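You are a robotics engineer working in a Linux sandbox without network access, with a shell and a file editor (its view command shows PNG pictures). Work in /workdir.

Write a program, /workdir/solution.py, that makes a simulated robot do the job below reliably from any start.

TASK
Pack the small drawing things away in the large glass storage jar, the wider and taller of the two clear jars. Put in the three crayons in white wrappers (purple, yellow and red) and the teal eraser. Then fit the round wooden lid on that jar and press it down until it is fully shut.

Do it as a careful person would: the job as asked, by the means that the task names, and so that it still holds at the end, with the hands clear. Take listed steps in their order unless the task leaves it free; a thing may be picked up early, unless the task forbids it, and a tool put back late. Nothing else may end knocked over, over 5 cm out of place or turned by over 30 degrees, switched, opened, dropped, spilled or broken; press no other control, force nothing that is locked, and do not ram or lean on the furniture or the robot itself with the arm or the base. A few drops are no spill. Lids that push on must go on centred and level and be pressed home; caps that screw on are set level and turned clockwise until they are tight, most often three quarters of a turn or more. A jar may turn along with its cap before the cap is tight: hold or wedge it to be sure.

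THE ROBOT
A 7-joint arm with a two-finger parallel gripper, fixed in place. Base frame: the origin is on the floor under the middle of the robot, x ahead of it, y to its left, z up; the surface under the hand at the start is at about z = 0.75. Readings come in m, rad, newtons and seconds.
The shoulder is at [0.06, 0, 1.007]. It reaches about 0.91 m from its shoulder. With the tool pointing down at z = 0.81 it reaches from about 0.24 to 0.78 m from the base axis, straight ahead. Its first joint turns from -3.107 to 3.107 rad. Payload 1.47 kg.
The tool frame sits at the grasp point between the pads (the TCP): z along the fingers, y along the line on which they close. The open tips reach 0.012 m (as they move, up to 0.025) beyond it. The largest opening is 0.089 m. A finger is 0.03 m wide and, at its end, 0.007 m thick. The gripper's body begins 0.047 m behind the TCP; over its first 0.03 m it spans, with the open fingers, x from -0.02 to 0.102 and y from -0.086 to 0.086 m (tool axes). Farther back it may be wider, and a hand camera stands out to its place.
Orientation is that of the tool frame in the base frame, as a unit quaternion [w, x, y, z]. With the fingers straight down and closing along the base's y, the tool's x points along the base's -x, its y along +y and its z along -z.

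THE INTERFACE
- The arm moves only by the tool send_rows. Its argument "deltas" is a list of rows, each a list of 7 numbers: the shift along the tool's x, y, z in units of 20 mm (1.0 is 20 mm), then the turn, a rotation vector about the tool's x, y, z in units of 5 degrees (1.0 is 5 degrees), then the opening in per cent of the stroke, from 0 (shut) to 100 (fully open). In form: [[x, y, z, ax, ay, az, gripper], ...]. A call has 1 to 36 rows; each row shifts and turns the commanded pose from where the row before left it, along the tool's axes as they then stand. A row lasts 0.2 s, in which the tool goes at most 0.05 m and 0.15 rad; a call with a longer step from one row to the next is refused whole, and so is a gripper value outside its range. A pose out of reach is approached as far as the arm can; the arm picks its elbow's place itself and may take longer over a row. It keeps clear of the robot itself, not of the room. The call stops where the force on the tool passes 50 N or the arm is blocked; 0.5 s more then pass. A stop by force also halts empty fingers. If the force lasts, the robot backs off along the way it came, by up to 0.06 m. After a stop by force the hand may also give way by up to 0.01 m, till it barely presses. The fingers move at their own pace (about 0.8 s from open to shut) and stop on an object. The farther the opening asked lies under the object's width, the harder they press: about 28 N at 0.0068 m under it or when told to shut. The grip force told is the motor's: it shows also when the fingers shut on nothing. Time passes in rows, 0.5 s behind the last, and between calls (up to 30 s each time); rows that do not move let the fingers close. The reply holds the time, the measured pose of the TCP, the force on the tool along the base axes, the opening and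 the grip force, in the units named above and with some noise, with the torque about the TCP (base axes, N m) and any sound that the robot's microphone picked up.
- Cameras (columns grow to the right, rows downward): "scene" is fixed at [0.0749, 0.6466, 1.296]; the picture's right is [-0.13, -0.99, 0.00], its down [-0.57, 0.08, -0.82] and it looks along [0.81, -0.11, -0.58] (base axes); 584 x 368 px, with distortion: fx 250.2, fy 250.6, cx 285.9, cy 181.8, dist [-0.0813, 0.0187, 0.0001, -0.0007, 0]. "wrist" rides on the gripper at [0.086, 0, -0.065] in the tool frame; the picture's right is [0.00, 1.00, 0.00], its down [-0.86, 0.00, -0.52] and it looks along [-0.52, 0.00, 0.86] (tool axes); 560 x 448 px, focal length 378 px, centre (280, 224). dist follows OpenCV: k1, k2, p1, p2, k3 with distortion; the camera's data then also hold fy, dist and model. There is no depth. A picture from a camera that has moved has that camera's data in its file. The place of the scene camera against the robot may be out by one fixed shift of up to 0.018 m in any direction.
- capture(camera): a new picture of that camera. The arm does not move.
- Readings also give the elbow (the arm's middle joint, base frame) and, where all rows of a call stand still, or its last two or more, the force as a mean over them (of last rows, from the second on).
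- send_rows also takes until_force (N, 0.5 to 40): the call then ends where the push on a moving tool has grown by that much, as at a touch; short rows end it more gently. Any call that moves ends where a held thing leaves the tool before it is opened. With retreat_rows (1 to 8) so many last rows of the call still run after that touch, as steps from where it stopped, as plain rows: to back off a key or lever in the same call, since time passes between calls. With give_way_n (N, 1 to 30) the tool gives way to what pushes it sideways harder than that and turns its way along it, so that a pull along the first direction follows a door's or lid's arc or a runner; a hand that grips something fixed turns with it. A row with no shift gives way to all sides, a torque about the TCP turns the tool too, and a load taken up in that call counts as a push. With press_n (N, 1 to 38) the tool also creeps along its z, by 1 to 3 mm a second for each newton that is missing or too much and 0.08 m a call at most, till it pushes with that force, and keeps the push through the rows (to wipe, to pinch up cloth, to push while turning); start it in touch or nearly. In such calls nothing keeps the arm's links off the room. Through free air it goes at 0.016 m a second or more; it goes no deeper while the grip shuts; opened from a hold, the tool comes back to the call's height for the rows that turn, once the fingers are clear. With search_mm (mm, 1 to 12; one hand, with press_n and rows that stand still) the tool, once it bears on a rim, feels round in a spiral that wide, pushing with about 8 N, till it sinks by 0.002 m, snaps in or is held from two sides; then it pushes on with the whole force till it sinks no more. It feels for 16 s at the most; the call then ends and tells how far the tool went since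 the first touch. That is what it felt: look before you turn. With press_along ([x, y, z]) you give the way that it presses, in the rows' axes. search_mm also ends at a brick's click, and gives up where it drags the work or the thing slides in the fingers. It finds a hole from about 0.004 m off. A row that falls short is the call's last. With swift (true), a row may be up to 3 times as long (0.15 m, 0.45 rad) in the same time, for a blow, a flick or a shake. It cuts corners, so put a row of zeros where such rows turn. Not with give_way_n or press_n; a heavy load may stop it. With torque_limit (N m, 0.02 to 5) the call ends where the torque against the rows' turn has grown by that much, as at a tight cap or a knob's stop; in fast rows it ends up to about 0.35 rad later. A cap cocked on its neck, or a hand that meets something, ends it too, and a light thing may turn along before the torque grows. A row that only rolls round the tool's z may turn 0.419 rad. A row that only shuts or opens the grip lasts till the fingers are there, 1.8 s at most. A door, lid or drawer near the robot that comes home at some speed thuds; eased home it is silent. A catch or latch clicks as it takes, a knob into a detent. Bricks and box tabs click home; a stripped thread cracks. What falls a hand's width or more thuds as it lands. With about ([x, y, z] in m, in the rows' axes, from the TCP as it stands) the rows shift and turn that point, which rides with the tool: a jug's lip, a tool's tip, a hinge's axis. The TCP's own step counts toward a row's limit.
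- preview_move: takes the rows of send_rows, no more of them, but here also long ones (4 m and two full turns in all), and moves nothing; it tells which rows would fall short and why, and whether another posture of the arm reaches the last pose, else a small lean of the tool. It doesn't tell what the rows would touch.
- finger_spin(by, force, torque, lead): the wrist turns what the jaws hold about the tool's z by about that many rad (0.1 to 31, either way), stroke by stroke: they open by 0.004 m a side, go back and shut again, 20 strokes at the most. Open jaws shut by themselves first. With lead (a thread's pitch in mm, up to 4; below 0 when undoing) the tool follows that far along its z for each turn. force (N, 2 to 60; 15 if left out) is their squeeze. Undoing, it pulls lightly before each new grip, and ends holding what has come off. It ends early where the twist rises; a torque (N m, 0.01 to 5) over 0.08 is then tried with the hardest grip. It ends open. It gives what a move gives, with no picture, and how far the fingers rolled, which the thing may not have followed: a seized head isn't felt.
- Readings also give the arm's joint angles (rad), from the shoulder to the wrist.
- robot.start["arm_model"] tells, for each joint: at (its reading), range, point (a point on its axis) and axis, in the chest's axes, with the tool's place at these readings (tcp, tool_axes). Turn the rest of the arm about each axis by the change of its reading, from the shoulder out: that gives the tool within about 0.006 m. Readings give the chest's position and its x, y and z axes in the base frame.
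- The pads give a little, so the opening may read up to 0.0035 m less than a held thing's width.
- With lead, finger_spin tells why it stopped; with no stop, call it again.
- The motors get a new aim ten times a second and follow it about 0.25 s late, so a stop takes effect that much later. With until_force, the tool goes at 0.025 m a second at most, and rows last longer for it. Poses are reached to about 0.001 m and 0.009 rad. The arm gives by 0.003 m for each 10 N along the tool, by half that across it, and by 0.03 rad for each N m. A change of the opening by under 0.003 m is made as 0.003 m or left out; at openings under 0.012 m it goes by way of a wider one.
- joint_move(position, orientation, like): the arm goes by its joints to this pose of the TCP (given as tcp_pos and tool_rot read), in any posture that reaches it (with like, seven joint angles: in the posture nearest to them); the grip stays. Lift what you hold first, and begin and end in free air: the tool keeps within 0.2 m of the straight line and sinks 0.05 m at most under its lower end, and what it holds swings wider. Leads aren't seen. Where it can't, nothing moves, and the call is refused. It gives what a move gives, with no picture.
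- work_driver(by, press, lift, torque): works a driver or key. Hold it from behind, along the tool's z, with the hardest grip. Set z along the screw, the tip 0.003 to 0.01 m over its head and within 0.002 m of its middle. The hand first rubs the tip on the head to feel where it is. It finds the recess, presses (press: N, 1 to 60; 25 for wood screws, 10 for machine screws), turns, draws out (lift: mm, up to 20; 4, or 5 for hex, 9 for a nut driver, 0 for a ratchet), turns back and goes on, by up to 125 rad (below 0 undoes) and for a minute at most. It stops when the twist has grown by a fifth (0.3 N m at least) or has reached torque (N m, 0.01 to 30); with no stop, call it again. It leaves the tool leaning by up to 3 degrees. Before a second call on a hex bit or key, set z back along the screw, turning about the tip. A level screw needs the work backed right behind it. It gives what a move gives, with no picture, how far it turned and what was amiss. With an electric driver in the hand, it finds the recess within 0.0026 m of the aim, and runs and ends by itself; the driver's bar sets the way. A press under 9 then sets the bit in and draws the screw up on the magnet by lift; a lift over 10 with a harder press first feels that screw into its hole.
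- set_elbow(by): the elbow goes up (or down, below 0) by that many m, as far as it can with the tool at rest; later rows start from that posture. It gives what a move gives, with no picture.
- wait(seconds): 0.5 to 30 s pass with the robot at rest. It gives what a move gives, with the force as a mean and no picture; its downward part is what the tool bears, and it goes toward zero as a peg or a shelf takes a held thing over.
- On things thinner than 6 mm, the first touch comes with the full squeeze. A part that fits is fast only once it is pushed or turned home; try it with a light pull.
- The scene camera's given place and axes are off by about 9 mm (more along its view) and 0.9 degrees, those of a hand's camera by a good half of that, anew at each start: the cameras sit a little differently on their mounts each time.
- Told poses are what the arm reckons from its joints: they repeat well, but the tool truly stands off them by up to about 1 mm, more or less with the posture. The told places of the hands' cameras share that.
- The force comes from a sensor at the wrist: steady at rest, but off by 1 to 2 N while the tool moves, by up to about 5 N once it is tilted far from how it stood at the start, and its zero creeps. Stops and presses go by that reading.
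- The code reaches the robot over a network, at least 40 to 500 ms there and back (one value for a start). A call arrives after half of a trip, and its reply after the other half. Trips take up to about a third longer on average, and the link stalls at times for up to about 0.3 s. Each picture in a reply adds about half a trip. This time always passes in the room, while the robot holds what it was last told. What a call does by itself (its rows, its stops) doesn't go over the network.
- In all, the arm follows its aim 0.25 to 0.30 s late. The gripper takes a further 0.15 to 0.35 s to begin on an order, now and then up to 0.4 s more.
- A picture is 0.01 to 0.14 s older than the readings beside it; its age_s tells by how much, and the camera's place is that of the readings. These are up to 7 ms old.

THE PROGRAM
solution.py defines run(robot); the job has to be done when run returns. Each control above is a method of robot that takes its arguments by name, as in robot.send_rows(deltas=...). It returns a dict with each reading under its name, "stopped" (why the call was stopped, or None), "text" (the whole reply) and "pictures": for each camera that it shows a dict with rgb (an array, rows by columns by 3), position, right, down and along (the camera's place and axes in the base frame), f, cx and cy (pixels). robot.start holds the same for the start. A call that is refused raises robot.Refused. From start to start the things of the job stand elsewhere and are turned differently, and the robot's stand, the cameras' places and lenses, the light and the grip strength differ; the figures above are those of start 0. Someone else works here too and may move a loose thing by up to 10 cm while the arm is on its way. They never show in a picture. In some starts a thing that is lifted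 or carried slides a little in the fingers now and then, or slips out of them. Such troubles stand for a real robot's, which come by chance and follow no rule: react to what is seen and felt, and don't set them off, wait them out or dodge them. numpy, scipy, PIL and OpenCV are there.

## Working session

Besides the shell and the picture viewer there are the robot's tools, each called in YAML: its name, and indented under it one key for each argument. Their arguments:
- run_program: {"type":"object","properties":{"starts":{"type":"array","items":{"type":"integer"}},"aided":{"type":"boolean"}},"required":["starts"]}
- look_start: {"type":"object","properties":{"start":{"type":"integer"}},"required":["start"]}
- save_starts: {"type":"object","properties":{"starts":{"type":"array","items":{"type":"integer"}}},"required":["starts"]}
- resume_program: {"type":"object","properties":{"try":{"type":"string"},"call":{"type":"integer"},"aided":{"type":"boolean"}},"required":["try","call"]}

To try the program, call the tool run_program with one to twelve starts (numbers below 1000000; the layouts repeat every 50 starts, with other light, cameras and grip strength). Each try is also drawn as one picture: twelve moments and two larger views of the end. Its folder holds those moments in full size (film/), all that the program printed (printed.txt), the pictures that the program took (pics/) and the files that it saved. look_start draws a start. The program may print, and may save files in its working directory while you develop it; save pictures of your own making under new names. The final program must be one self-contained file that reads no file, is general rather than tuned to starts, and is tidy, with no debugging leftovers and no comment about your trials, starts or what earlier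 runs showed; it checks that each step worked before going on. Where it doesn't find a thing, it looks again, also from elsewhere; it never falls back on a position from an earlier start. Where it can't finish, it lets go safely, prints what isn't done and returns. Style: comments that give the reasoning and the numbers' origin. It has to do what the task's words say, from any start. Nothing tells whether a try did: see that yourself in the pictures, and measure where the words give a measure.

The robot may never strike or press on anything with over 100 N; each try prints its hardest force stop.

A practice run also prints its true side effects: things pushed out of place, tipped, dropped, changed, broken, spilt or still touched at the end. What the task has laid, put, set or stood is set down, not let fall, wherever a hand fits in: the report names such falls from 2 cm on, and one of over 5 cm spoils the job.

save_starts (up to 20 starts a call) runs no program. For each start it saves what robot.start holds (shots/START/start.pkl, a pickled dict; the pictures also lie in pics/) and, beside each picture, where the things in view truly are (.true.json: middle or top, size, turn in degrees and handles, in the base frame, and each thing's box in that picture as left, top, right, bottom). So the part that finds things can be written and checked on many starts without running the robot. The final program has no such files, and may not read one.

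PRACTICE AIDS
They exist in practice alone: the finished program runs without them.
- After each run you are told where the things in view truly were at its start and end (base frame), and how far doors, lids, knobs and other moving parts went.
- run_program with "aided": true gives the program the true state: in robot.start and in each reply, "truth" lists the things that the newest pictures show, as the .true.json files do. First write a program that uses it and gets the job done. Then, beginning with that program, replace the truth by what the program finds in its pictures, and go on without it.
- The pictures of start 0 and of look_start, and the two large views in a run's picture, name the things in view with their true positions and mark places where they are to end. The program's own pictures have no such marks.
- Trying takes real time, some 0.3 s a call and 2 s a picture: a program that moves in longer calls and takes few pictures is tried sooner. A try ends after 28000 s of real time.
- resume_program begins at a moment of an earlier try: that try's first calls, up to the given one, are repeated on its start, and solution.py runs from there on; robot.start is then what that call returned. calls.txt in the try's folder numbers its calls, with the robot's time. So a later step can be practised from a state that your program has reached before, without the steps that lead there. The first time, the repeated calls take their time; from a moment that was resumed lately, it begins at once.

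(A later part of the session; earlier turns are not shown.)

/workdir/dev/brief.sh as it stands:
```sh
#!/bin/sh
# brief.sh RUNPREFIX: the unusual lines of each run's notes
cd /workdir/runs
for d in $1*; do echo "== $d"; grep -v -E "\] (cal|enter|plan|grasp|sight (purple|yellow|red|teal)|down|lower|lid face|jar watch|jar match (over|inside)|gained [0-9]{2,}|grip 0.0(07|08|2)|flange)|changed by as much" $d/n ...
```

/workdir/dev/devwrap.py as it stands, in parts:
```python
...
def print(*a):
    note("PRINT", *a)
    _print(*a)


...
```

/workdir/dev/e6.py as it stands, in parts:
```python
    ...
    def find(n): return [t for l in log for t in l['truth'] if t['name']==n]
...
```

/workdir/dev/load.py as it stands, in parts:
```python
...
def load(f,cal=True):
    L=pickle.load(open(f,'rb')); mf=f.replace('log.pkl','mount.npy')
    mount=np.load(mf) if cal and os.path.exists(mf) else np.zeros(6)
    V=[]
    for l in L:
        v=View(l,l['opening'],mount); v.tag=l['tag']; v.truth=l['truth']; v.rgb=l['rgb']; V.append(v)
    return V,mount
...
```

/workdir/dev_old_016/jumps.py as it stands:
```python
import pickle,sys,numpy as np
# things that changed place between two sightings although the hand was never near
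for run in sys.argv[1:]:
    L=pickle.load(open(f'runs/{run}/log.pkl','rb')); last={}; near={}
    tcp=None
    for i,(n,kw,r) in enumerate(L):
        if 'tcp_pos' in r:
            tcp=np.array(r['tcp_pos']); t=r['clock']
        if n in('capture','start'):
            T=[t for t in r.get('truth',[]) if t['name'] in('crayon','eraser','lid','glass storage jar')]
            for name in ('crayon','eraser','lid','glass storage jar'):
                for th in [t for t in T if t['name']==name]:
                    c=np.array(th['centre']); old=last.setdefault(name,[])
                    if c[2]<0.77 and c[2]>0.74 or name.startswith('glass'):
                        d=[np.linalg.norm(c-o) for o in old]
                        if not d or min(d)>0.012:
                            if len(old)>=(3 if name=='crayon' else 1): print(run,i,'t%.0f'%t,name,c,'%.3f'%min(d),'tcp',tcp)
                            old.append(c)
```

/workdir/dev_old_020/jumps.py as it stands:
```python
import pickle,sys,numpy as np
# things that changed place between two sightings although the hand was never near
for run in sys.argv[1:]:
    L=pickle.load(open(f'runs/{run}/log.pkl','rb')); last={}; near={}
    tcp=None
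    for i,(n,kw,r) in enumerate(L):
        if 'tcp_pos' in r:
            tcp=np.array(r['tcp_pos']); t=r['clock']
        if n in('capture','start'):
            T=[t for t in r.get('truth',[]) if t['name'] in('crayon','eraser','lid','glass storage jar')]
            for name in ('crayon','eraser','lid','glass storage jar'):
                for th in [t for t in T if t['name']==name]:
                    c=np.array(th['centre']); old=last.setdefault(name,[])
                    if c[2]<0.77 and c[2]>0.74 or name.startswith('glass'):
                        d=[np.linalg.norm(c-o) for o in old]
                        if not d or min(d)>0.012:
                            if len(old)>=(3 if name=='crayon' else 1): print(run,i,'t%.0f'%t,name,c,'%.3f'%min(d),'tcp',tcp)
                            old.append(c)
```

```bash
cd /workdir; sed -n 1,200p runs/025_start25/notes.txt | grep -v -E "jar watch|\] enter|\] plan|changed by as much" | cut -c1-150 | head -70; python3 - <<'EOF'
import pickle,numpy as np
np.set_printoptions(suppress=True,precision=4,linewidth=190)
L=pickle.load(open('/workdir/runs/025_start25/log.pkl','rb'))
for i in (41,42,43,44,45,89,90,91,136,137,138):
    n,kw,r=L[i]; print(i,n,len(kw.get('deltas',[])),r.get('tcp_pos'),r.get('opening'),r.get('grasp_force'),r.get('wrist_force'),r['text'][r['text'].find('heard'):][:30] if 'heard' in r['text'] else '')
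EOF
```

```text
[10] cal 6 0.0001 [ 0.0026 -0.004  -0.0038  0.0045 -0.0011  0.0124]
[19] cal 20 0.0002 [ 0.0021 -0.0049 -0.004   0.0031 -0.0002  0.0126]
[19] jar [0.6112 0.2762 0.75  ] [0.6116 0.2764 0.75  ] 0.831 9.475
[22] sight purple [0.2647 0.5022 2.5756] 0.999 0.0080
[22] grasp purple [ 3.1416  0.     -0.72    0.      0.25    0.008 ] [ 0.8396  0.2243 -0.0031  1.6001  0.7112  1.489  -1.8632]
[27] sight purple [0.265  0.5025 2.5733] 0.945 0.0080
[29] down [ 0.0003  0.0003 -0.0001] [1.8, -0.6, 1.0]
[30] grip 0.0000 19.600 [1.7, -0.5, 0.8]
[30] PRINT purple crayon: the fingers missed it; trying again
[36] sight purple [0.2821 0.5674 2.5456] 0.962 0.0080
[36] grasp purple [ 0.     0.    -0.72   0.     0.25   0.008] [ 1.5388  0.6713 -0.049   0.9152 -0.6157  1.8957  1.9913]
[41] sight purple [0.2824 0.567  2.5508] 0.948 0.0080
[43] down [ 0.0005  0.0005 -0.0006] [-1.0, 0.2, 0.3]
[44] grip 0.0079 25.900 [-0.8, 0.3, -0.1]
[45]    stopped: stopped in row 7: the held thing left the tool; the commanded pose is now the measured one
[45] PRINT purple crayon: it slipped out of the fingers; trying again
[59] sight purple [0.2779 0.5603 2.5283] 0.995 0.0080
[59] grasp purple [ 3.1416  0.     -0.6     0.      0.25    0.008 ] [ 0.9125  0.3798  0.0269  1.3598  0.5949  1.4419 -1.6814]
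[64] sight purple [0.2781 0.5609 2.5358] 0.894 0.0080
[66] down [ 0.     -0.0007 -0.0002] [1.5, -0.7, 0.6]
[67] grip 0.0079 26.200 [1.4, -0.5, 0.7]
[72] jar match over 0.877 2.451
[73] lower [0.0002 0.0004 0.0007]
[75] jar match inside 0.717 2.651
[78] gained 266.0
[83] sight yellow [0.3838 0.2636 4.2413] 0.995 0.0080
[83] grasp yellow [ 0.     0.3   -0.72   0.     0.25   0.008] [ 0.5853 -0.6289 -0.1732  2.5103  0.6199  0.9115 -1.2792]
[88] sight yellow [0.3843 0.2644 4.2511] 0.975 0.0080
[90] down [ 0.0005 -0.0001  0.0003] [0.6, -0.1, 0.2]
[91] grip 0.0079 25.600 [0.7, 0.1, 1.6]
[92]    stopped: stopped in row 6: the held thing left the tool; the commanded pose is now the measured one
[92] PRINT yellow crayon: it slipped out of the fingers; trying again
[106] sight yellow [0.3751 0.2548 4.5477] 0.979 0.0080
[106] grasp yellow [ 3.1416  0.     -0.6     0.      0.25    0.008 ] [ 0.88    0.2498  0.0229  1.4507 -0.305   1.9648  2.5974]
[111] sight yellow [0.3762 0.2558 4.5304] 0.838 0.0080
[113] down [-0.0001  0.0003 -0.0008] [0.5, 0.0, 1.3]
[114] grip 0.0079 25.700 [0.6, -0.1, 0.6]
[119] jar match over 0.871 2.442
[120] lower [-0.0009  0.0008 -0.0014]
[122] jar match inside 0.722 2.661
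[125] gained 501.0
[130] sight red [0.343  0.4215 2.2663] 0.999 0.0080
[130] grasp red [ 3.1416  0.     -0.72    0.      0.25    0.008 ] [ 0.6574  0.044  -0.0447  1.8312  0.7324  1.3969 -1.835 ]
[135] sight red [0.3432 0.4219 2.2663] 0.955 0.0080
[137] down [0.0003 0.0003 0.0002] [1.6, -0.7, 0.6]
[138] grip 0.0079 25.800 [1.5, -0.6, 0.5]
[139]    stopped: stopped in row 7: the held thing left the tool; the commanded pose is now the measured one
[139] PRINT red crayon: it slipped out of the fingers; trying again
[153] sight red [0.3496 0.4091 2.249 ] 0.989 0.0080
[153] grasp red [ 0.     0.    -0.72   0.     0.25   0.008] [ 1.2927  0.401   0.0022  1.3159 -0.5933  1.8419  2.1486]
[158] sight red [0.3493 0.409  2.2415] 0.925 0.0080
[160] down [ 0.0003  0.0005 -0.0009] [-0.4, -0.1, 0.8]
[161] grip 0.0079 26.200 [-0.5, -0.1, 0.5]
[166] jar match over 0.923 3.151
[167] lower [-0.0003  0.0005 -0.0001]
[169] jar match inside 0.756 2.414
[172] gained 328.0
[177] sight teal [0.1652 0.511  2.2415] 0.692 0.0220
[177] grasp teal [ 3.1416  0.     -0.72    0.      0.25    0.008 ] [ 1.1787 -0.1472 -0.0733  2.0899  0.7725  1.0063 -1.5015]
[182] sight teal [0.1645 0.5093 2.249 ] 0.844 0.0220
[184] down [-0.0004 -0.0008  0.0002] [1.6, -0.2, 0.5]
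[185] grip 0.0221 26.100 [1.9, -0.5, 1.0]
[190] jar match over 0.919 3.200
[191] lower [-0.0009  0.0002 -0.0002]
[193] jar match inside 0.726 2.881
[196] gained 1667.0
[201] sight lid [0.5369 0.1546 0.775 ] 1.000 (np.float64(0.10574824312313694), np.float64(45.2708324113716))
[201] push [0.5369 0.1546 0.775 ] [ 0.0249 -0.1454  0.    ] (3.141592653589793, 0.03, -0.35) [ 0.4857 -0.1573  0.0083  2.0272 -0.1339  0.9428  1.9561]
[207] lid face 159 1.0
[216] sight lid [0.5589 0.0076 0.775 ] 1.000 (np.float64(0.017090938198705333), np.float64(45.1701298420539))
41 send_rows 1 [0.2584, 0.5833, 0.8495] 0.0244 0.2 [-0.9, 0.2, 0.1] 
42 send_rows 14 [0.2595, 0.5832, 0.779] 0.0244 0.1 [-1.0, 0.2, 0.3] 
43 send_rows 3 [0.2596, 0.5831, 0.7789] 0.0079 25.9 [-0.8, 0.3, -0.1] 
44 send_rows 12 [0.2536, 0.5677, 0.9334] 0.0 21.8 [-1.0, 0.2, 0.2] 
45 send_rows 6 [0.2534, 0.5673, 1.064] 0.0 20.9 [-0.7, 0.0, -0.1] 
89 send_rows 15 [0.3738, 0.2386, 0.7799] 0.0343 0.1 [0.6, -0.1, 0.2] 
90 send_rows 3 [0.3736, 0.2384, 0.7795] 0.0079 25.6 [0.7, 0.1, 1.6] 
91 send_rows 12 [0.3731, 0.2392, 0.9147] 0.0 18.9 [0.4, 0.0, -0.2] 
136 send_rows 14 [0.3616, 0.4006, 0.7798] 0.024 0.0 [1.6, -0.7, 0.6] 
137 send_rows 3 [0.3615, 0.4006, 0.7796] 0.0079 25.8 [1.5, -0.6, 0.5] 
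138 send_rows 12 [0.3603, 0.4001, 0.9322] 0.0 21.5 [1.6, -0.7, 0.6] 
```

run_program:
  starts: [17,22,23,31,32,35,39,65]
  aided: true

```text
start 17: the program ran to its end; ended at 323 s after 189 calls; force stops 0; side effects: none; picture: runs/026_start17/film.png
truly, at the start (base frame, m): crayon middle [0.38, 0.371, 0.754], turned 158.0 degrees; glass storage jar middle [0.584, 0.369, 0.832], turned 113.0 degrees; crayon middle [0.325, 0.619, 0.754], turned -101.0 degrees; crayon middle [0.332, 0.332, 0.754], turned -43.0 degrees; eraser middle [0.365, 0.539, 0.756], turned 94.0 degrees
truly, at the end (base frame, m): crayon middle [0.587, 0.369, 0.759], turned -70.0 degrees; glass storage jar middle [0.584, 0.369, 0.832], turned 114.0 degrees; crayon middle [0.585, 0.363, 0.766], turned -168.0 degrees; eraser middle [0.571, 0.388, 0.771], turned 35.0 degrees; lid middle [0.584, 0.369, 0.917], turned 172.0 degrees; blue paintbrush middle [0.73, 0.366, 0.852], turned -5.0 degrees; green paintbrush middle [0.759, 0.324, 0.851], turned -126.0 degrees; yellow paintbrush middle [0.78, 0.37, 0.852], turned 115.0 degrees; wooden paint box lid middle [0.627, 0.577, 0.837], turned to 112.0 degrees (shut 0.0, open 112.0); glass jar middle [0.697, 0.477, 0.802], turned 135.0 degrees; brush pot middle [0.757, 0.354, 0.805], turned 135.0 degrees; bamboo slats middle [0.515, 0.658, 0.763], turned to 100.2 degrees (shut 100.0, open 0.0); bamboo slats middle [0.517, 0.655, 0.756], turned to 57.9 degrees (shut 58.0, open 0.0); wooden paint box middle [0.69, 0.655, 0.765], turned 141.0 degrees; bamboo slats middle [0.505, 0.667, 0.762], turned to 47.8 degrees (shut 48.0, open 0.0); terracotta water pot middle [0.803, 0.618, 0.795], turned 135.0 degrees
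truly, parts that move: wooden paint box lid turns from 0 (shut) to 112 (open) degrees: 112 at the start, 112 to 112 on the way, 112 at the end; brass hook turns from 0 (shut) to 80 (open) degrees: 80 at the start, 80 to 80 on the way, 80 at the end; water mist bottle trigger turns from 0 (shut) to 20 (open) degrees: -0 at the start, -0 to -0 on the way, -0 at the end; bamboo slats turns from 100 (shut) to 0 (open) degrees: 100.2 at the start, 100.2 to 100.2 on the way, 100.2 at the end; bamboo slats turns from 58 (shut) to 0 (open) degrees: 57.9 at the start, 57.9 to 57.9 on the way, 57.9 at the end; bamboo slats turns from 48 (shut) to 0 (open) degrees: 47.8 at the start, 47.8 to 47.8 on the way, 47.8 at the end; bamboo slats turns from 30 (shut) to 0 (open) degrees: -0 at the start, -0 to -0 on the way, -0 at the end; bamboo slats turns from -9 (shut) to 0 (open) degrees: -8.8 at the start, -8.8 to -8.8 on the way, -8.8 at the end
teal eraser: the fingers missed it; trying again
done: all four things are in the jar, and it is shut

start 22: the program ran to its end; ended at 379 s after 200 calls; force stops 0; side effects: none; picture: runs/026_start22/film.png
truly, at the start (base frame, m): crayon middle [0.377, 0.65, 0.754], turned 175.0 degrees; glass storage jar middle [0.629, 0.396, 0.832], turned -170.0 degrees; crayon middle [0.527, 0.49, 0.754], turned -119.0 degrees; crayon middle [0.118, 0.658, 0.754], turned 130.0 degrees; eraser middle [0.392, 0.333, 0.756], turned -105.0 degrees
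truly, at the end (base frame, m): crayon middle [0.607, 0.407, 0.797], turned -166.0 degrees; glass storage jar middle [0.629, 0.396, 0.832], turned -169.0 degrees; crayon middle [0.626, 0.398, 0.766], turned 64.0 degrees; crayon middle [0.633, 0.395, 0.76], turned -98.0 degrees; eraser middle [0.65, 0.389, 0.765], turned -107.0 degrees; lid middle [0.629, 0.396, 0.917], turned 157.0 degrees; brass hook middle [0.671, 0.568, 0.899], turned to 80.0 degrees (shut 0.0, open 80.0); blue paintbrush middle [0.801, 0.366, 0.852], turned -5.0 degrees; green paintbrush middle [0.83, 0.324, 0.851], turned -126.0 degrees; wooden paint box lid middle [0.697, 0.577, 0.837], turned to 112.0 degrees (shut 0.0, open 112.0); yellow paintbrush middle [0.851, 0.37, 0.852], turned 115.0 degrees; glass jar middle [0.767, 0.477, 0.802], turned 135.0 degrees; brush pot middle [0.827, 0.354, 0.805], turned 135.0 degrees; bamboo slats middle [0.585, 0.658, 0.763], turned to 100.2 degrees (shut 100.0, open 0.0); bamboo slats middle [0.588, 0.655, 0.756], turned to 57.9 degrees (shut 58.0, open 0.0); tube cap middle [0.746, 0.632, 0.761], turned 174.0 degrees
truly, parts that move: brass hook turns from 0 (shut) to 80 (open) degrees: 80 at the start, 80 to 80 on the way, 80 at the end; wooden paint box lid turns from 0 (shut) to 112 (open) degrees: 112 at the start, 112 to 112 on the way, 112 at the end; bamboo slats turns from 100 (shut) to 0 (open) degrees: 100.2 at the start, 100.2 to 100.2 on the way, 100.2 at the end; bamboo slats turns from 100 (shut) to 0 (open) degrees: 100.2 at the start, 100.2 to 100.2 on the way, 100.2 at the end; bamboo slats turns from 58 (shut) to 0 (open) degrees: 57.9 at the start, 57.9 to 57.9 on the way, 57.9 at the end; bamboo slats turns from 48 (shut) to 0 (open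) degrees: 47.8 at the start, 47.8 to 47.8 on the way, 47.8 at the end; bamboo slats turns from 62 (shut) to 0 (open) degrees: 62.3 at the start, 62.3 to 62.3 on the way, 62.3 at the end; bamboo slats turns from 30 (shut) to 0 (open) degrees: 2.3 at the start, 2.3 to 2.3 on the way, 2.3 at the end
teal eraser: not seen to land, but nowhere on the table, so it is taken to be in the jar
done: all four things are in the jar, and it is shut

start 23: the program ran to its end; ended at 353 s after 187 calls; force stops 0; side effects: none; picture: runs/026_start23/film.png
truly, at the start (base frame, m): crayon middle [0.463, 0.342, 0.754], turned 167.0 degrees; glass storage jar middle [0.652, 0.402, 0.832], turned -57.0 degrees; crayon middle [0.156, 0.628, 0.754], turned 123.0 degrees; crayon middle [0.178, 0.676, 0.754], turned 144.0 degrees; eraser middle [0.357, 0.637, 0.756], turned 73.0 degrees
truly, at the end (base frame, m): crayon middle [0.652, 0.399, 0.759], turned -164.0 degrees; glass storage jar middle [0.652, 0.402, 0.832], turned -57.0 degrees; crayon middle [0.653, 0.406, 0.765], turned -4.0 degrees; crayon middle [0.644, 0.4, 0.772], turned 112.0 degrees; eraser middle [0.664, 0.412, 0.774], turned 94.0 degrees; lid middle [0.652, 0.402, 0.917], turned 164.0 degrees; brass hook middle [0.671, 0.568, 0.899], turned to 80.0 degrees (shut 0.0, open 80.0); blue paintbrush middle [0.801, 0.366, 0.852], turned -5.0 degrees; green paintbrush middle [0.83, 0.324, 0.851], turned -126.0 degrees; yellow paintbrush middle [0.851, 0.37, 0.852], turned 115.0 degrees; wooden paint box lid middle [0.697, 0.577, 0.837], turned to 112.0 degrees (shut 0.0, open 112.0); glass jar middle [0.767, 0.477, 0.802], turned 135.0 degrees; brush pot middle [0.827, 0.354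, 0.805], turned 135.0 degrees; bamboo slats middle [0.585, 0.658, 0.763], turned to 100.2 degrees (shut 100.0, open 0.0); crimson paint tube middle [0.711, 0.659, 0.759], turned -38.0 degrees; wooden paint box middle [0.76, 0.655, 0.765], turned 141.0 degrees
truly, parts that move: wooden paint box lid turns from 0 (shut) to 112 (open) degrees: 112 at the start, 112 to 112 on the way, 112 at the end; brass hook turns from 0 (shut) to 80 (open) degrees: 80 at the start, 80 to 80 on the way, 80 at the end; bamboo slats turns from 100 (shut) to 0 (open) degrees: 100.2 at the start, 100.2 to 100.2 on the way, 100.2 at the end; bamboo slats turns from 58 (shut) to 0 (open) degrees: 57.9 at the start, 57.9 to 57.9 on the way, 57.9 at the end; bamboo slats turns from 100 (shut) to 0 (open) degrees: 100.2 at the start, 100.2 to 100.2 on the way, 100.2 at the end; bamboo slats turns from 48 (shut) to 0 (open) degrees: 47.8 at the start, 47.8 to 47.8 on the way, 47.8 at the end; bamboo slats turns from 30 (shut) to 0 (open) degrees: -0 at the start, -0 to -0 on the way, -0 at the end; bamboo slats turns from -9 (shut) to 0 (open) degrees: -8.8 at the start, -8.8 to -8.8 on the way, -8.8 at the end
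teal eraser: the fingers missed it; trying again
done: all four things are in the jar, and it is shut

start 31: the program ran to its end; ended at 312 s after 174 calls; force stops 0; side effects: none; picture: runs/026_start31/film.png
truly, at the start (base frame, m): crayon middle [0.284, 0.583, 0.754], turned -3.0 degrees; glass storage jar middle [0.521, 0.326, 0.832], turned -147.0 degrees; crayon middle [0.37, 0.424, 0.754], turned -95.0 degrees; crayon middle [0.173, 0.519, 0.754], turned -120.0 degrees; eraser middle [0.371, 0.326, 0.756], turned -113.0 degrees
truly, at the end (base frame, m): crayon middle [0.52, 0.328, 0.759], turned 34.0 degrees; glass storage jar middle [0.521, 0.326, 0.832], turned -147.0 degrees; crayon middle [0.514, 0.325, 0.767], turned 94.0 degrees; crayon middle [0.52, 0.327, 0.775], turned 52.0 degrees; eraser middle [0.54, 0.313, 0.767], turned -125.0 degrees; lid middle [0.521, 0.326, 0.917], turned 164.0 degrees; brass hook middle [0.6, 0.498, 0.899], turned to 80.0 degrees (shut 0.0, open 80.0); blue paintbrush middle [0.73, 0.295, 0.852], turned -5.0 degrees; wooden paint box lid middle [0.627, 0.506, 0.837], turned to 112.0 degrees (shut 0.0, open 112.0); green paintbrush middle [0.759, 0.253, 0.851], turned -126.0 degrees; yellow paintbrush middle [0.78, 0.299, 0.852], turned 115.0 degrees; glass jar middle [0.697, 0.407, 0.802], turned 135.0 degrees; brush pot middle [0.757, 0.283, 0.805], turned 135.0 degrees; bamboo slats middle [0.515, 0.587, 0.763], turned to 100.2 degrees (shut 100.0, open 0.0); bamboo slats middle [0.517, 0.585, 0.756], turned to 57.9 degrees (shut 58.0, open 0.0); bamboo slats middle [0.505, 0.596, 0.762], turned to 47.8 degrees (shut 48.0, open 0.0)
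truly, parts that move: brass hook turns from 0 (shut) to 80 (open) degrees: 80 at the start, 80 to 80 on the way, 80 at the end; wooden paint box lid turns from 0 (shut) to 112 (open) degrees: 112 at the start, 112 to 112 on the way, 112 at the end; bamboo slats turns from 100 (shut) to 0 (open) degrees: 100.2 at the start, 100.2 to 100.2 on the way, 100.2 at the end; bamboo slats turns from 100 (shut) to 0 (open) degrees: 100.2 at the start, 100.2 to 100.2 on the way, 100.2 at the end; bamboo slats turns from 58 (shut) to 0 (open) degrees: 57.9 at the start, 57.9 to 57.9 on the way, 57.9 at the end; bamboo slats turns from 48 (shut) to 0 (open) degrees: 47.8 at the start, 47.8 to 47.8 on the way, 47.8 at the end; bamboo slats turns from 62 (shut) to 0 (open) degrees: 62.3 at the start, 62.3 to 62.3 on the way, 62.3 at the end; bamboo slats turns from 30 (shut) to 0 (open) degrees: 2.3 at the start, 2.3 to 2.3 on the way, 2.3 at the end
done: all four things are in the jar, and it is shut

start 32: the program ran to its end; ended at 439 s after 254 calls; force stops 0; side effects: none; picture: runs/026_start32/film.png
truly, at the start (base frame, m): crayon middle [0.513, 0.232, 0.754], turned -22.0 degrees; glass storage jar middle [0.416, 0.191, 0.832], turned -40.0 degrees; crayon middle [0.237, 0.354, 0.754], turned -131.0 degrees; crayon middle [0.206, 0.467, 0.754], turned 7.0 degrees; eraser middle [0.35, 0.476, 0.756], turned -133.0 degrees
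truly, at the end (base frame, m): crayon middle [0.416, 0.192, 0.759], turned 15.0 degrees; glass storage jar middle [0.416, 0.191, 0.832], turned -40.0 degrees; crayon middle [0.416, 0.193, 0.776], turned -140.0 degrees; crayon middle [0.419, 0.192, 0.767], turned 108.0 degrees; eraser middle [0.396, 0.193, 0.768], turned 92.0 degrees; lid middle [0.416, 0.191, 0.917], turned 167.0 degrees; brass hook middle [0.636, 0.462, 0.899], turned to 80.0 degrees (shut 0.0, open 80.0); blue paintbrush middle [0.765, 0.26, 0.852], turned -5.0 degrees; green paintbrush middle [0.795, 0.218, 0.851], turned -126.0 degrees; wooden paint box lid middle [0.662, 0.471, 0.837], turned to 112.0 degrees (shut 0.0, open 112.0); glass jar middle [0.732, 0.371, 0.802], turned 135.0 degrees
truly, parts that move: brass hook turns from 0 (shut) to 80 (open) degrees: 80 at the start, 80 to 80 on the way, 80 at the end; wooden paint box lid turns from 0 (shut) to 112 (open) degrees: 112 at the start, 112 to 112 on the way, 112 at the end; bamboo slats turns from 100 (shut) to 0 (open) degrees: 100.2 at the start, 100.2 to 100.2 on the way, 100.2 at the end; bamboo slats turns from 48 (shut) to 0 (open) degrees: 47.8 at the start, 47.8 to 47.8 on the way, 47.8 at the end; bamboo slats turns from 100 (shut) to 0 (open) degrees: 100.2 at the start, 100.2 to 100.2 on the way, 100.2 at the end; bamboo slats turns from 58 (shut) to 0 (open) degrees: 57.9 at the start, 57.9 to 57.9 on the way, 57.9 at the end; bamboo slats turns from 62 (shut) to 0 (open) degrees: 62.3 at the start, 62.3 to 62.3 on the way, 62.3 at the end; bamboo slats turns from 30 (shut) to 0 (open) degrees: 2.3 at the start, 2.3 to 2.3 on the way, 2.3 at the end
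yellow crayon: it slipped out of the fingers; trying again
teal eraser: it slipped out of the fingers; trying again
teal eraser: it slipped out of the fingers; trying again
done: all four things are in the jar, and it is shut

start 35: the program ran to its end; ended at 724 s after 371 calls; force stops 0; side effects: none; picture: runs/026_start35/film.png
truly, at the start (base frame, m): crayon middle [0.351, 0.564, 0.754], turned 24.0 degrees; glass storage jar middle [0.66, 0.375, 0.832], turned 49.0 degrees; crayon middle [0.439, 0.357, 0.754], turned -162.0 degrees; crayon middle [0.26, 0.701, 0.754], turned 67.0 degrees; eraser middle [0.387, 0.647, 0.756], turned -76.0 degrees
truly, at the end (base frame, m): crayon middle [0.659, 0.375, 0.759], turned 74.0 degrees; glass storage jar middle [0.661, 0.374, 0.832], turned 49.0 degrees; crayon middle [0.658, 0.366, 0.766], turned 165.0 degrees; crayon middle [0.667, 0.383, 0.782], turned 138.0 degrees; eraser middle [0.674, 0.379, 0.77], turned -136.0 degrees; lid middle [0.661, 0.374, 0.917], turned 160.0 degrees; blue paintbrush middle [0.801, 0.366, 0.852], turned -5.0 degrees; brass hook middle [0.671, 0.568, 0.899], turned to 80.0 degrees (shut 0.0, open 80.0); green paintbrush middle [0.83, 0.324, 0.851], turned -126.0 degrees; yellow paintbrush middle [0.851, 0.37, 0.852], turned 115.0 degrees; wooden paint box lid middle [0.697, 0.577, 0.837], turned to 112.0 degrees (shut 0.0, open 112.0); glass jar middle [0.767, 0.477, 0.802], turned 135.0 degrees; brush pot middle [0.827, 0.354, 0.805], turned 135.0 degrees; crimson paint tube middle [0.711, 0.659, 0.759], turned -38.0 degrees; bamboo slats middle [0.585, 0.658, 0.763], turned to 100.2 degrees (shut 100.0, open 0.0); wooden paint box middle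 [0.76, 0.655, 0.765], turned 141.0 degrees
truly, parts that move: wooden paint box lid turns from 0 (shut) to 112 (open) degrees: 112 at the start, 112 to 112 on the way, 112 at the end; brass hook turns from 0 (shut) to 80 (open) degrees: 80 at the start, 80 to 80 on the way, 80 at the end; bamboo slats turns from 100 (shut) to 0 (open) degrees: 100.2 at the start, 100.2 to 100.2 on the way, 100.2 at the end; bamboo slats turns from 58 (shut) to 0 (open) degrees: 57.9 at the start, 57.9 to 57.9 on the way, 57.9 at the end; bamboo slats turns from 100 (shut) to 0 (open) degrees: 100.2 at the start, 100.2 to 100.2 on the way, 100.2 at the end; bamboo slats turns from 48 (shut) to 0 (open) degrees: 47.8 at the start, 47.8 to 47.8 on the way, 47.8 at the end; bamboo slats turns from 30 (shut) to 0 (open) degrees: 2.3 at the start, 2.3 to 2.3 on the way, 2.3 at the end; bamboo slats turns from 62 (shut) to 0 (open) degrees: 62.3 at the start, 62.3 to 62.3 on the way, 62.3 at the end
red crayon: a swing was refused (it found no way there; nothing moved); trying again
red crayon: a swing was refused (it found no way there; nothing moved); trying again
red crayon: a swing was refused (it found no way there; nothing moved); trying again
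lid: the jar does not show where it stood; trying again
lid: it does not meet the rim where it should; trying again
done: all four things are in the jar, and it is shut

start 39: the program ran to its end; ended at 470 s after 244 calls; force stops 0; side effects: none; picture: runs/026_start39/film.png
truly, at the start (base frame, m): glass storage jar middle [0.593, 0.282, 0.832], turned -63.0 degrees; crayon middle [0.421, 0.213, 0.754], turned 37.0 degrees; eraser middle [0.334, 0.537, 0.756], turned -128.0 degrees
truly, at the end (base frame, m): crayon middle [0.593, 0.282, 0.759], turned 165.0 degrees; glass storage jar middle [0.593, 0.282, 0.832], turned -63.0 degrees; crayon middle [0.59, 0.284, 0.767], turned 64.0 degrees; crayon middle [0.583, 0.278, 0.775], turned 113.0 degrees; eraser middle [0.616, 0.282, 0.768], turned -94.0 degrees; lid middle [0.593, 0.285, 0.917], turned 168.0 degrees; blue paintbrush middle [0.73, 0.295, 0.852], turned -5.0 degrees; green paintbrush middle [0.759, 0.253, 0.851], turned -126.0 degrees; yellow paintbrush middle [0.78, 0.299, 0.852], turned 115.0 degrees; glass jar middle [0.697, 0.407, 0.802], turned 135.0 degrees; brush pot middle [0.757, 0.283, 0.805], turned 135.0 degrees; wooden paint box lid middle [0.627, 0.506, 0.837], turned to 112.0 degrees (shut 0.0, open 112.0); masking tape middle [0.877, 0.17, 0.762], turned 135.0 degrees; bamboo slats middle [0.515, 0.587, 0.763], turned to 100.2 degrees (shut 100.0, open 0.0); wooden paint box middle [0.69, 0.585, 0.765], turned 141.0 degrees; bamboo slats middle [0.517, 0.585, 0.756], turned to 57.9 degrees (shut 58.0, open 0.0)
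truly, parts that move: wooden paint box lid turns from 0 (shut) to 112 (open) degrees: 112 at the start, 112 to 112 on the way, 112 at the end; brass hook turns from 0 (shut) to 80 (open) degrees: 80 at the start, 80 to 80 on the way, 80 at the end; bamboo slats turns from 100 (shut) to 0 (open) degrees: 100.2 at the start, 100.2 to 100.2 on the way, 100.2 at the end; bamboo slats turns from 100 (shut) to 0 (open) degrees: 100.2 at the start, 100.2 to 100.2 on the way, 100.2 at the end; bamboo slats turns from 58 (shut) to 0 (open) degrees: 57.9 at the start, 57.9 to 57.9 on the way, 57.9 at the end; bamboo slats turns from 48 (shut) to 0 (open) degrees: 47.8 at the start, 47.8 to 47.8 on the way, 47.8 at the end; bamboo slats turns from 30 (shut) to 0 (open) degrees: -0 at the start, -0 to -0 on the way, -0 at the end; bamboo slats turns from -9 (shut) to 0 (open) degrees: -8.8 at the start, -8.8 to -8.8 on the way, -8.8 at the end
purple crayon: the fingers missed it; trying again
red crayon: it slipped out of the fingers; trying again
red crayon: it slipped out of the fingers; trying again
done: all four things are in the jar, and it is shut

start 65: the program ran to its end; ended at 292 s after 173 calls; force stops 0; side effects: none; picture: runs/026_start65/film.png
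truly, at the start (base frame, m): crayon middle [0.431, 0.301, 0.754], turned -52.0 degrees; glass storage jar middle [0.504, 0.381, 0.832], turned 65.0 degrees; crayon middle [0.449, 0.524, 0.754], turned -172.0 degrees; crayon middle [0.317, 0.589, 0.754], turned 74.0 degrees; eraser middle [0.245, 0.639, 0.756], turned 6.0 degrees
truly, at the end (base frame, m): crayon middle [0.503, 0.383, 0.759], turned 41.0 degrees; glass storage jar middle [0.504, 0.381, 0.832], turned 65.0 degrees; crayon middle [0.501, 0.378, 0.766], turned -60.0 degrees; crayon middle [0.492, 0.381, 0.774], turned 94.0 degrees; eraser middle [0.522, 0.368, 0.769], turned 53.0 degrees; lid middle [0.504, 0.381, 0.917], turned 162.0 degrees; brass hook middle [0.6, 0.568, 0.899], turned to 80.0 degrees (shut 0.0, open 80.0); blue paintbrush middle [0.73, 0.366, 0.852], turned -5.0 degrees; wooden paint box lid middle [0.627, 0.577, 0.837], turned to 112.0 degrees (shut 0.0, open 112.0); yellow paintbrush middle [0.78, 0.37, 0.852], turned 115.0 degrees; glass jar middle [0.696, 0.477, 0.802], turned 135.0 degrees; brush pot middle [0.757, 0.354, 0.805], turned 135.0 degrees; bamboo slats middle [0.515, 0.658, 0.763], turned to 100.2 degrees (shut 100.0, open 0.0); bamboo slats middle [0.505, 0.667, 0.762], turned to 47.8 degrees (shut 48.0, open 0.0); bamboo slats middle [0.502, 0.67, 0.751], turned to -0.0 degrees (shut 30.0, open 0.0); bamboo slats middle [0.494, 0.678, 0.756], turned to -8.8 degrees (shut -9.0, open 0.0)
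truly, parts that move: brass hook turns from 0 (shut) to 80 (open) degrees: 80 at the start, 80 to 80 on the way, 80 at the end; wooden paint box lid turns from 0 (shut) to 112 (open) degrees: 112 at the start, 112 to 112 on the way, 112 at the end; bamboo slats turns from 100 (shut) to 0 (open) degrees: 100.2 at the start, 100.2 to 100.2 on the way, 100.2 at the end; bamboo slats turns from 58 (shut) to 0 (open) degrees: 57.9 at the start, 57.9 to 57.9 on the way, 57.9 at the end; bamboo slats turns from 48 (shut) to 0 (open) degrees: 47.8 at the start, 47.8 to 47.8 on the way, 47.8 at the end; bamboo slats turns from 30 (shut) to 0 (open) degrees: -0 at the start, -0 to -0 on the way, -0 at the end; bamboo slats turns from -9 (shut) to 0 (open) degrees: -8.8 at the start, -8.8 to -8.8 on the way, -8.8 at the end; bamboo slats turns from -17 (shut) to 0 (open) degrees: -17 at the start, -17 to -17 on the way, -17 at the end
done: all four things are in the jar, and it is shut
```

```bash
cd /workdir; dev/brief.sh 026_start39 | tail -32;  dev/brief.sh 026_start35 | tail -70; python3 dev/jumps.py $(cd runs; ls -d 026*)
```

```text
== 026_start39
[19] jar [0.5916 0.2828 0.75  ] [0.5918 0.2831 0.75  ] 0.873 9.542
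[31] grip 0.0000 23.100 [-0.5, 0.1, 0.1]
[31] PRINT purple crayon: the fingers missed it; trying again
[94]    stopped: stopped in row 4: the held thing left the tool; the commanded pose is now the measured one
[94] PRINT red crayon: it slipped out of the fingers; trying again
[117]    stopped: stopped in row 5: the held thing left the tool; the commanded pose is now the measured one
[117] PRINT red crayon: it slipped out of the fingers; trying again
[180] sight lid [0.5359 0.1564 0.775 ] 1.000 (np.float64(0.1057310613188956), np.float64(45.1964865639937))
[180] push [0.5359 0.1564 0.775 ] [ 0.078  -0.0775  0.    ] (0, 0.05, 0) [ 0.442  -0.0164  0.      1.7636 -0.0001  1.3944 -1.9177]
[194] sight lid [0.6136 0.08   0.775 ] 1.000 (np.float64(0.10649844901249779), np.float64(45.14452238042893))
[194] push [0.6136 0.08   0.775 ] [ 0.0241 -0.146   0.    ] (3.141592653589793, 0.05, 0) [ 0.2615  0.3047 -0.      1.3565 -0.0001  1.4803  1.6688]
[208] sight lid [ 0.6371 -0.0664  0.775 ] 1.000 (np.float64(0.01917338510872428), np.float64(45.21611737742335))
[208] pinch [0.    0.    0.054] 55.216 [-0.9077  0.2377  0.1603  1.8774  1.4638  1.6754  2.5973]
[214] at lid [ 0.0009 -0.0007 -0.0001] [-0.5, -0.3, 0.6] [-0.778  1.025  0.141  1.721  1.435  1.499  1.981]
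[218] in jaws [0.0005 0.     0.0572] 1
[221] in jaws [0.0014 0.     0.0623] 1
[221] jar match beside 0.555 1.134
[223] hinge 60.000 [ 0.0003 -0.0004 -0.001 ] [-0.4, -0.1, 1.0] [-0.328  0.447  0.412  1.923  1.26   1.185  2.445]
[233] lid on jar [-0.      0.0035  0.181 ] 1.000
[240]     heard: snap
stopped in row 21: the force on the tool changed
[240] feel [-0.0004  0.0007 -0.0004] [0.0, -0.1, 0.7]
[241] press 12 [-0.0002  0.0002 -0.0003] [0.0002 0.003  0.0001] [-2.2, 2.7, 11.3] True
[244] feel [ 0.0004  0.0003 -0.0003] [-0.2, -0.3, 0.9]
[245] PRINT done: all four things are in the jar, and it is shut
== 026_start35
[19] jar [0.6597 0.3743 0.75  ] [0.6597 0.3748 0.75  ] 0.800 9.576
[79] PRINT red crayon: a swing was refused (it found no way there; nothing moved); trying again
[107] PRINT red crayon: a swing was refused (it found no way there; nothing moved); trying again
[172] PRINT red crayon: a swing was refused (it found no way there; nothing moved); trying again
[215] sight lid [0.6076 0.2262 0.775 ] 1.000 (np.float64(0.10607120520859405), np.float64(45.48105865868799))
[215] push [0.6076 0.2262 0.775 ] [ 0.0252 -0.1455  0.    ] (0, 0.03, 0.35) [ 0.5608  0.1725 -0.0109  1.6451 -0.149   1.0023 -1.1321]
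[229] sight lid [0.6293 0.0779 0.775 ] 0.986 (np.float64(0.01597008014899436), np.float64(45.26810667075391))
[229] pinch [0.    0.    0.054] 55.268 [-0.6713 -0.0545  0.1788  2.2242  1.6429  1.4827  2.5393]
[235] at lid [-0.  0.  0.] [0.4, -1.3, 0.9] [-0.396  0.887  0.002  2.021  1.777  1.522  1.799]
[239] in jaws [-0.0014  0.      0.057 ] 1
[242] in jaws [-0.0007  0.      0.0557] 1
[242] jar match beside 0.469 1.214
[242] PRINT lid: the jar does not show where it stood; trying again
[261] jar [0.6597 0.3748 0.75  ] [0.6596 0.375  0.75  ] 0.771 9.554
[264] lid on jar None 0.0000
[276] sight lid [0.6298 0.0785 0.775 ] 0.986 (np.float64(0.016886384145247017), np.float64(45.25141379214404))
[276] pinch [0.    0.    0.054] 55.251 [-0.6694 -0.0541  0.1789  2.2237  1.6442  1.4807  2.5392]
[282] at lid [-0.     -0.     -0.0007] [0.8, -0.8, 1.1] [-0.45   0.887  0.063  2.019  1.751  1.473  1.796]
[286] in jaws [-0.0011  0.      0.0569] 1
[289] in jaws [-0.      0.      0.0555] 1
[289] jar match beside 0.489 1.223
[291] hinge 50.000 [ 0.0005 -0.0001 -0.005 ] [0.9, -1.7, 2.7] [-0.017  0.597  0.319  1.698  1.428  0.96   2.517]
[292] PRINT lid: it does not meet the rim where it should; trying again
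[311] jar [0.6596 0.375  0.75  ] [0.6596 0.3751 0.75  ] 0.770 9.561
[314] lid on jar None 0.0000
[326] sight lid [0.6311 0.0798 0.775 ] 0.986 (np.float64(0.018757025881160783), np.float64(45.28458638964176))
[326] pinch [0.    0.    0.054] 55.285 [-0.6648 -0.0517  0.1792  2.221   1.6462  1.4769  2.5392]
[332] at lid [-0.0003 -0.0008  0.    ] [0.7, -1.6, 1.3] [-0.545  0.901  0.164  2.011  1.7    1.41   1.784]
[336] in jaws [-0.001  0.     0.058] 1
[339] in jaws [-0.0001  0.      0.0563] 1
[339] jar match beside 0.466 1.253
[341] hinge 50.000 [-0.0002 -0.0002 -0.0025] [0.7, -0.7, 2.1] [-0.093  0.607  0.414  1.702  1.384  0.927  2.522]
[350] lid on jar [0.0003 0.002  0.181 ] 1.000
[357] feel [ 0.0002 -0.      0.0015] [0.7, 0.2, 0.6]
[361] press 12 [ 0.0001 -0.001   0.0012] [ 0.0002  0.001  -0.0003] [-0.2, 2.1, 11.0] False
[362]     heard: snap
[362] press 20 [-0.0001 -0.0008  0.0002] [-0.      0.0012 -0.0013] [-1.4, 2.6, 19.9] True
[363] press 28 [-0.0001 -0.0009  0.0002] [-0.      0.0011 -0.0013] [-4.6, 1.9, 27.6] True
[368] feel [0.0002 0.0001 0.0004] [1.0, 0.6, 0.2]
[369] PRINT done: all four things are in the jar, and it is shut
026_start17 190 True ['100 eraser 80mm hand 31mm']
026_start22 201 True []
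026_start23 188 True ['100 eraser 64mm hand 31mm']
026_start31 175 True []
026_start32 255 True []
026_start35 369 True []
026_start39 245 True ['28 crayon 74mm hand 36mm']
026_start65 174 True []
```

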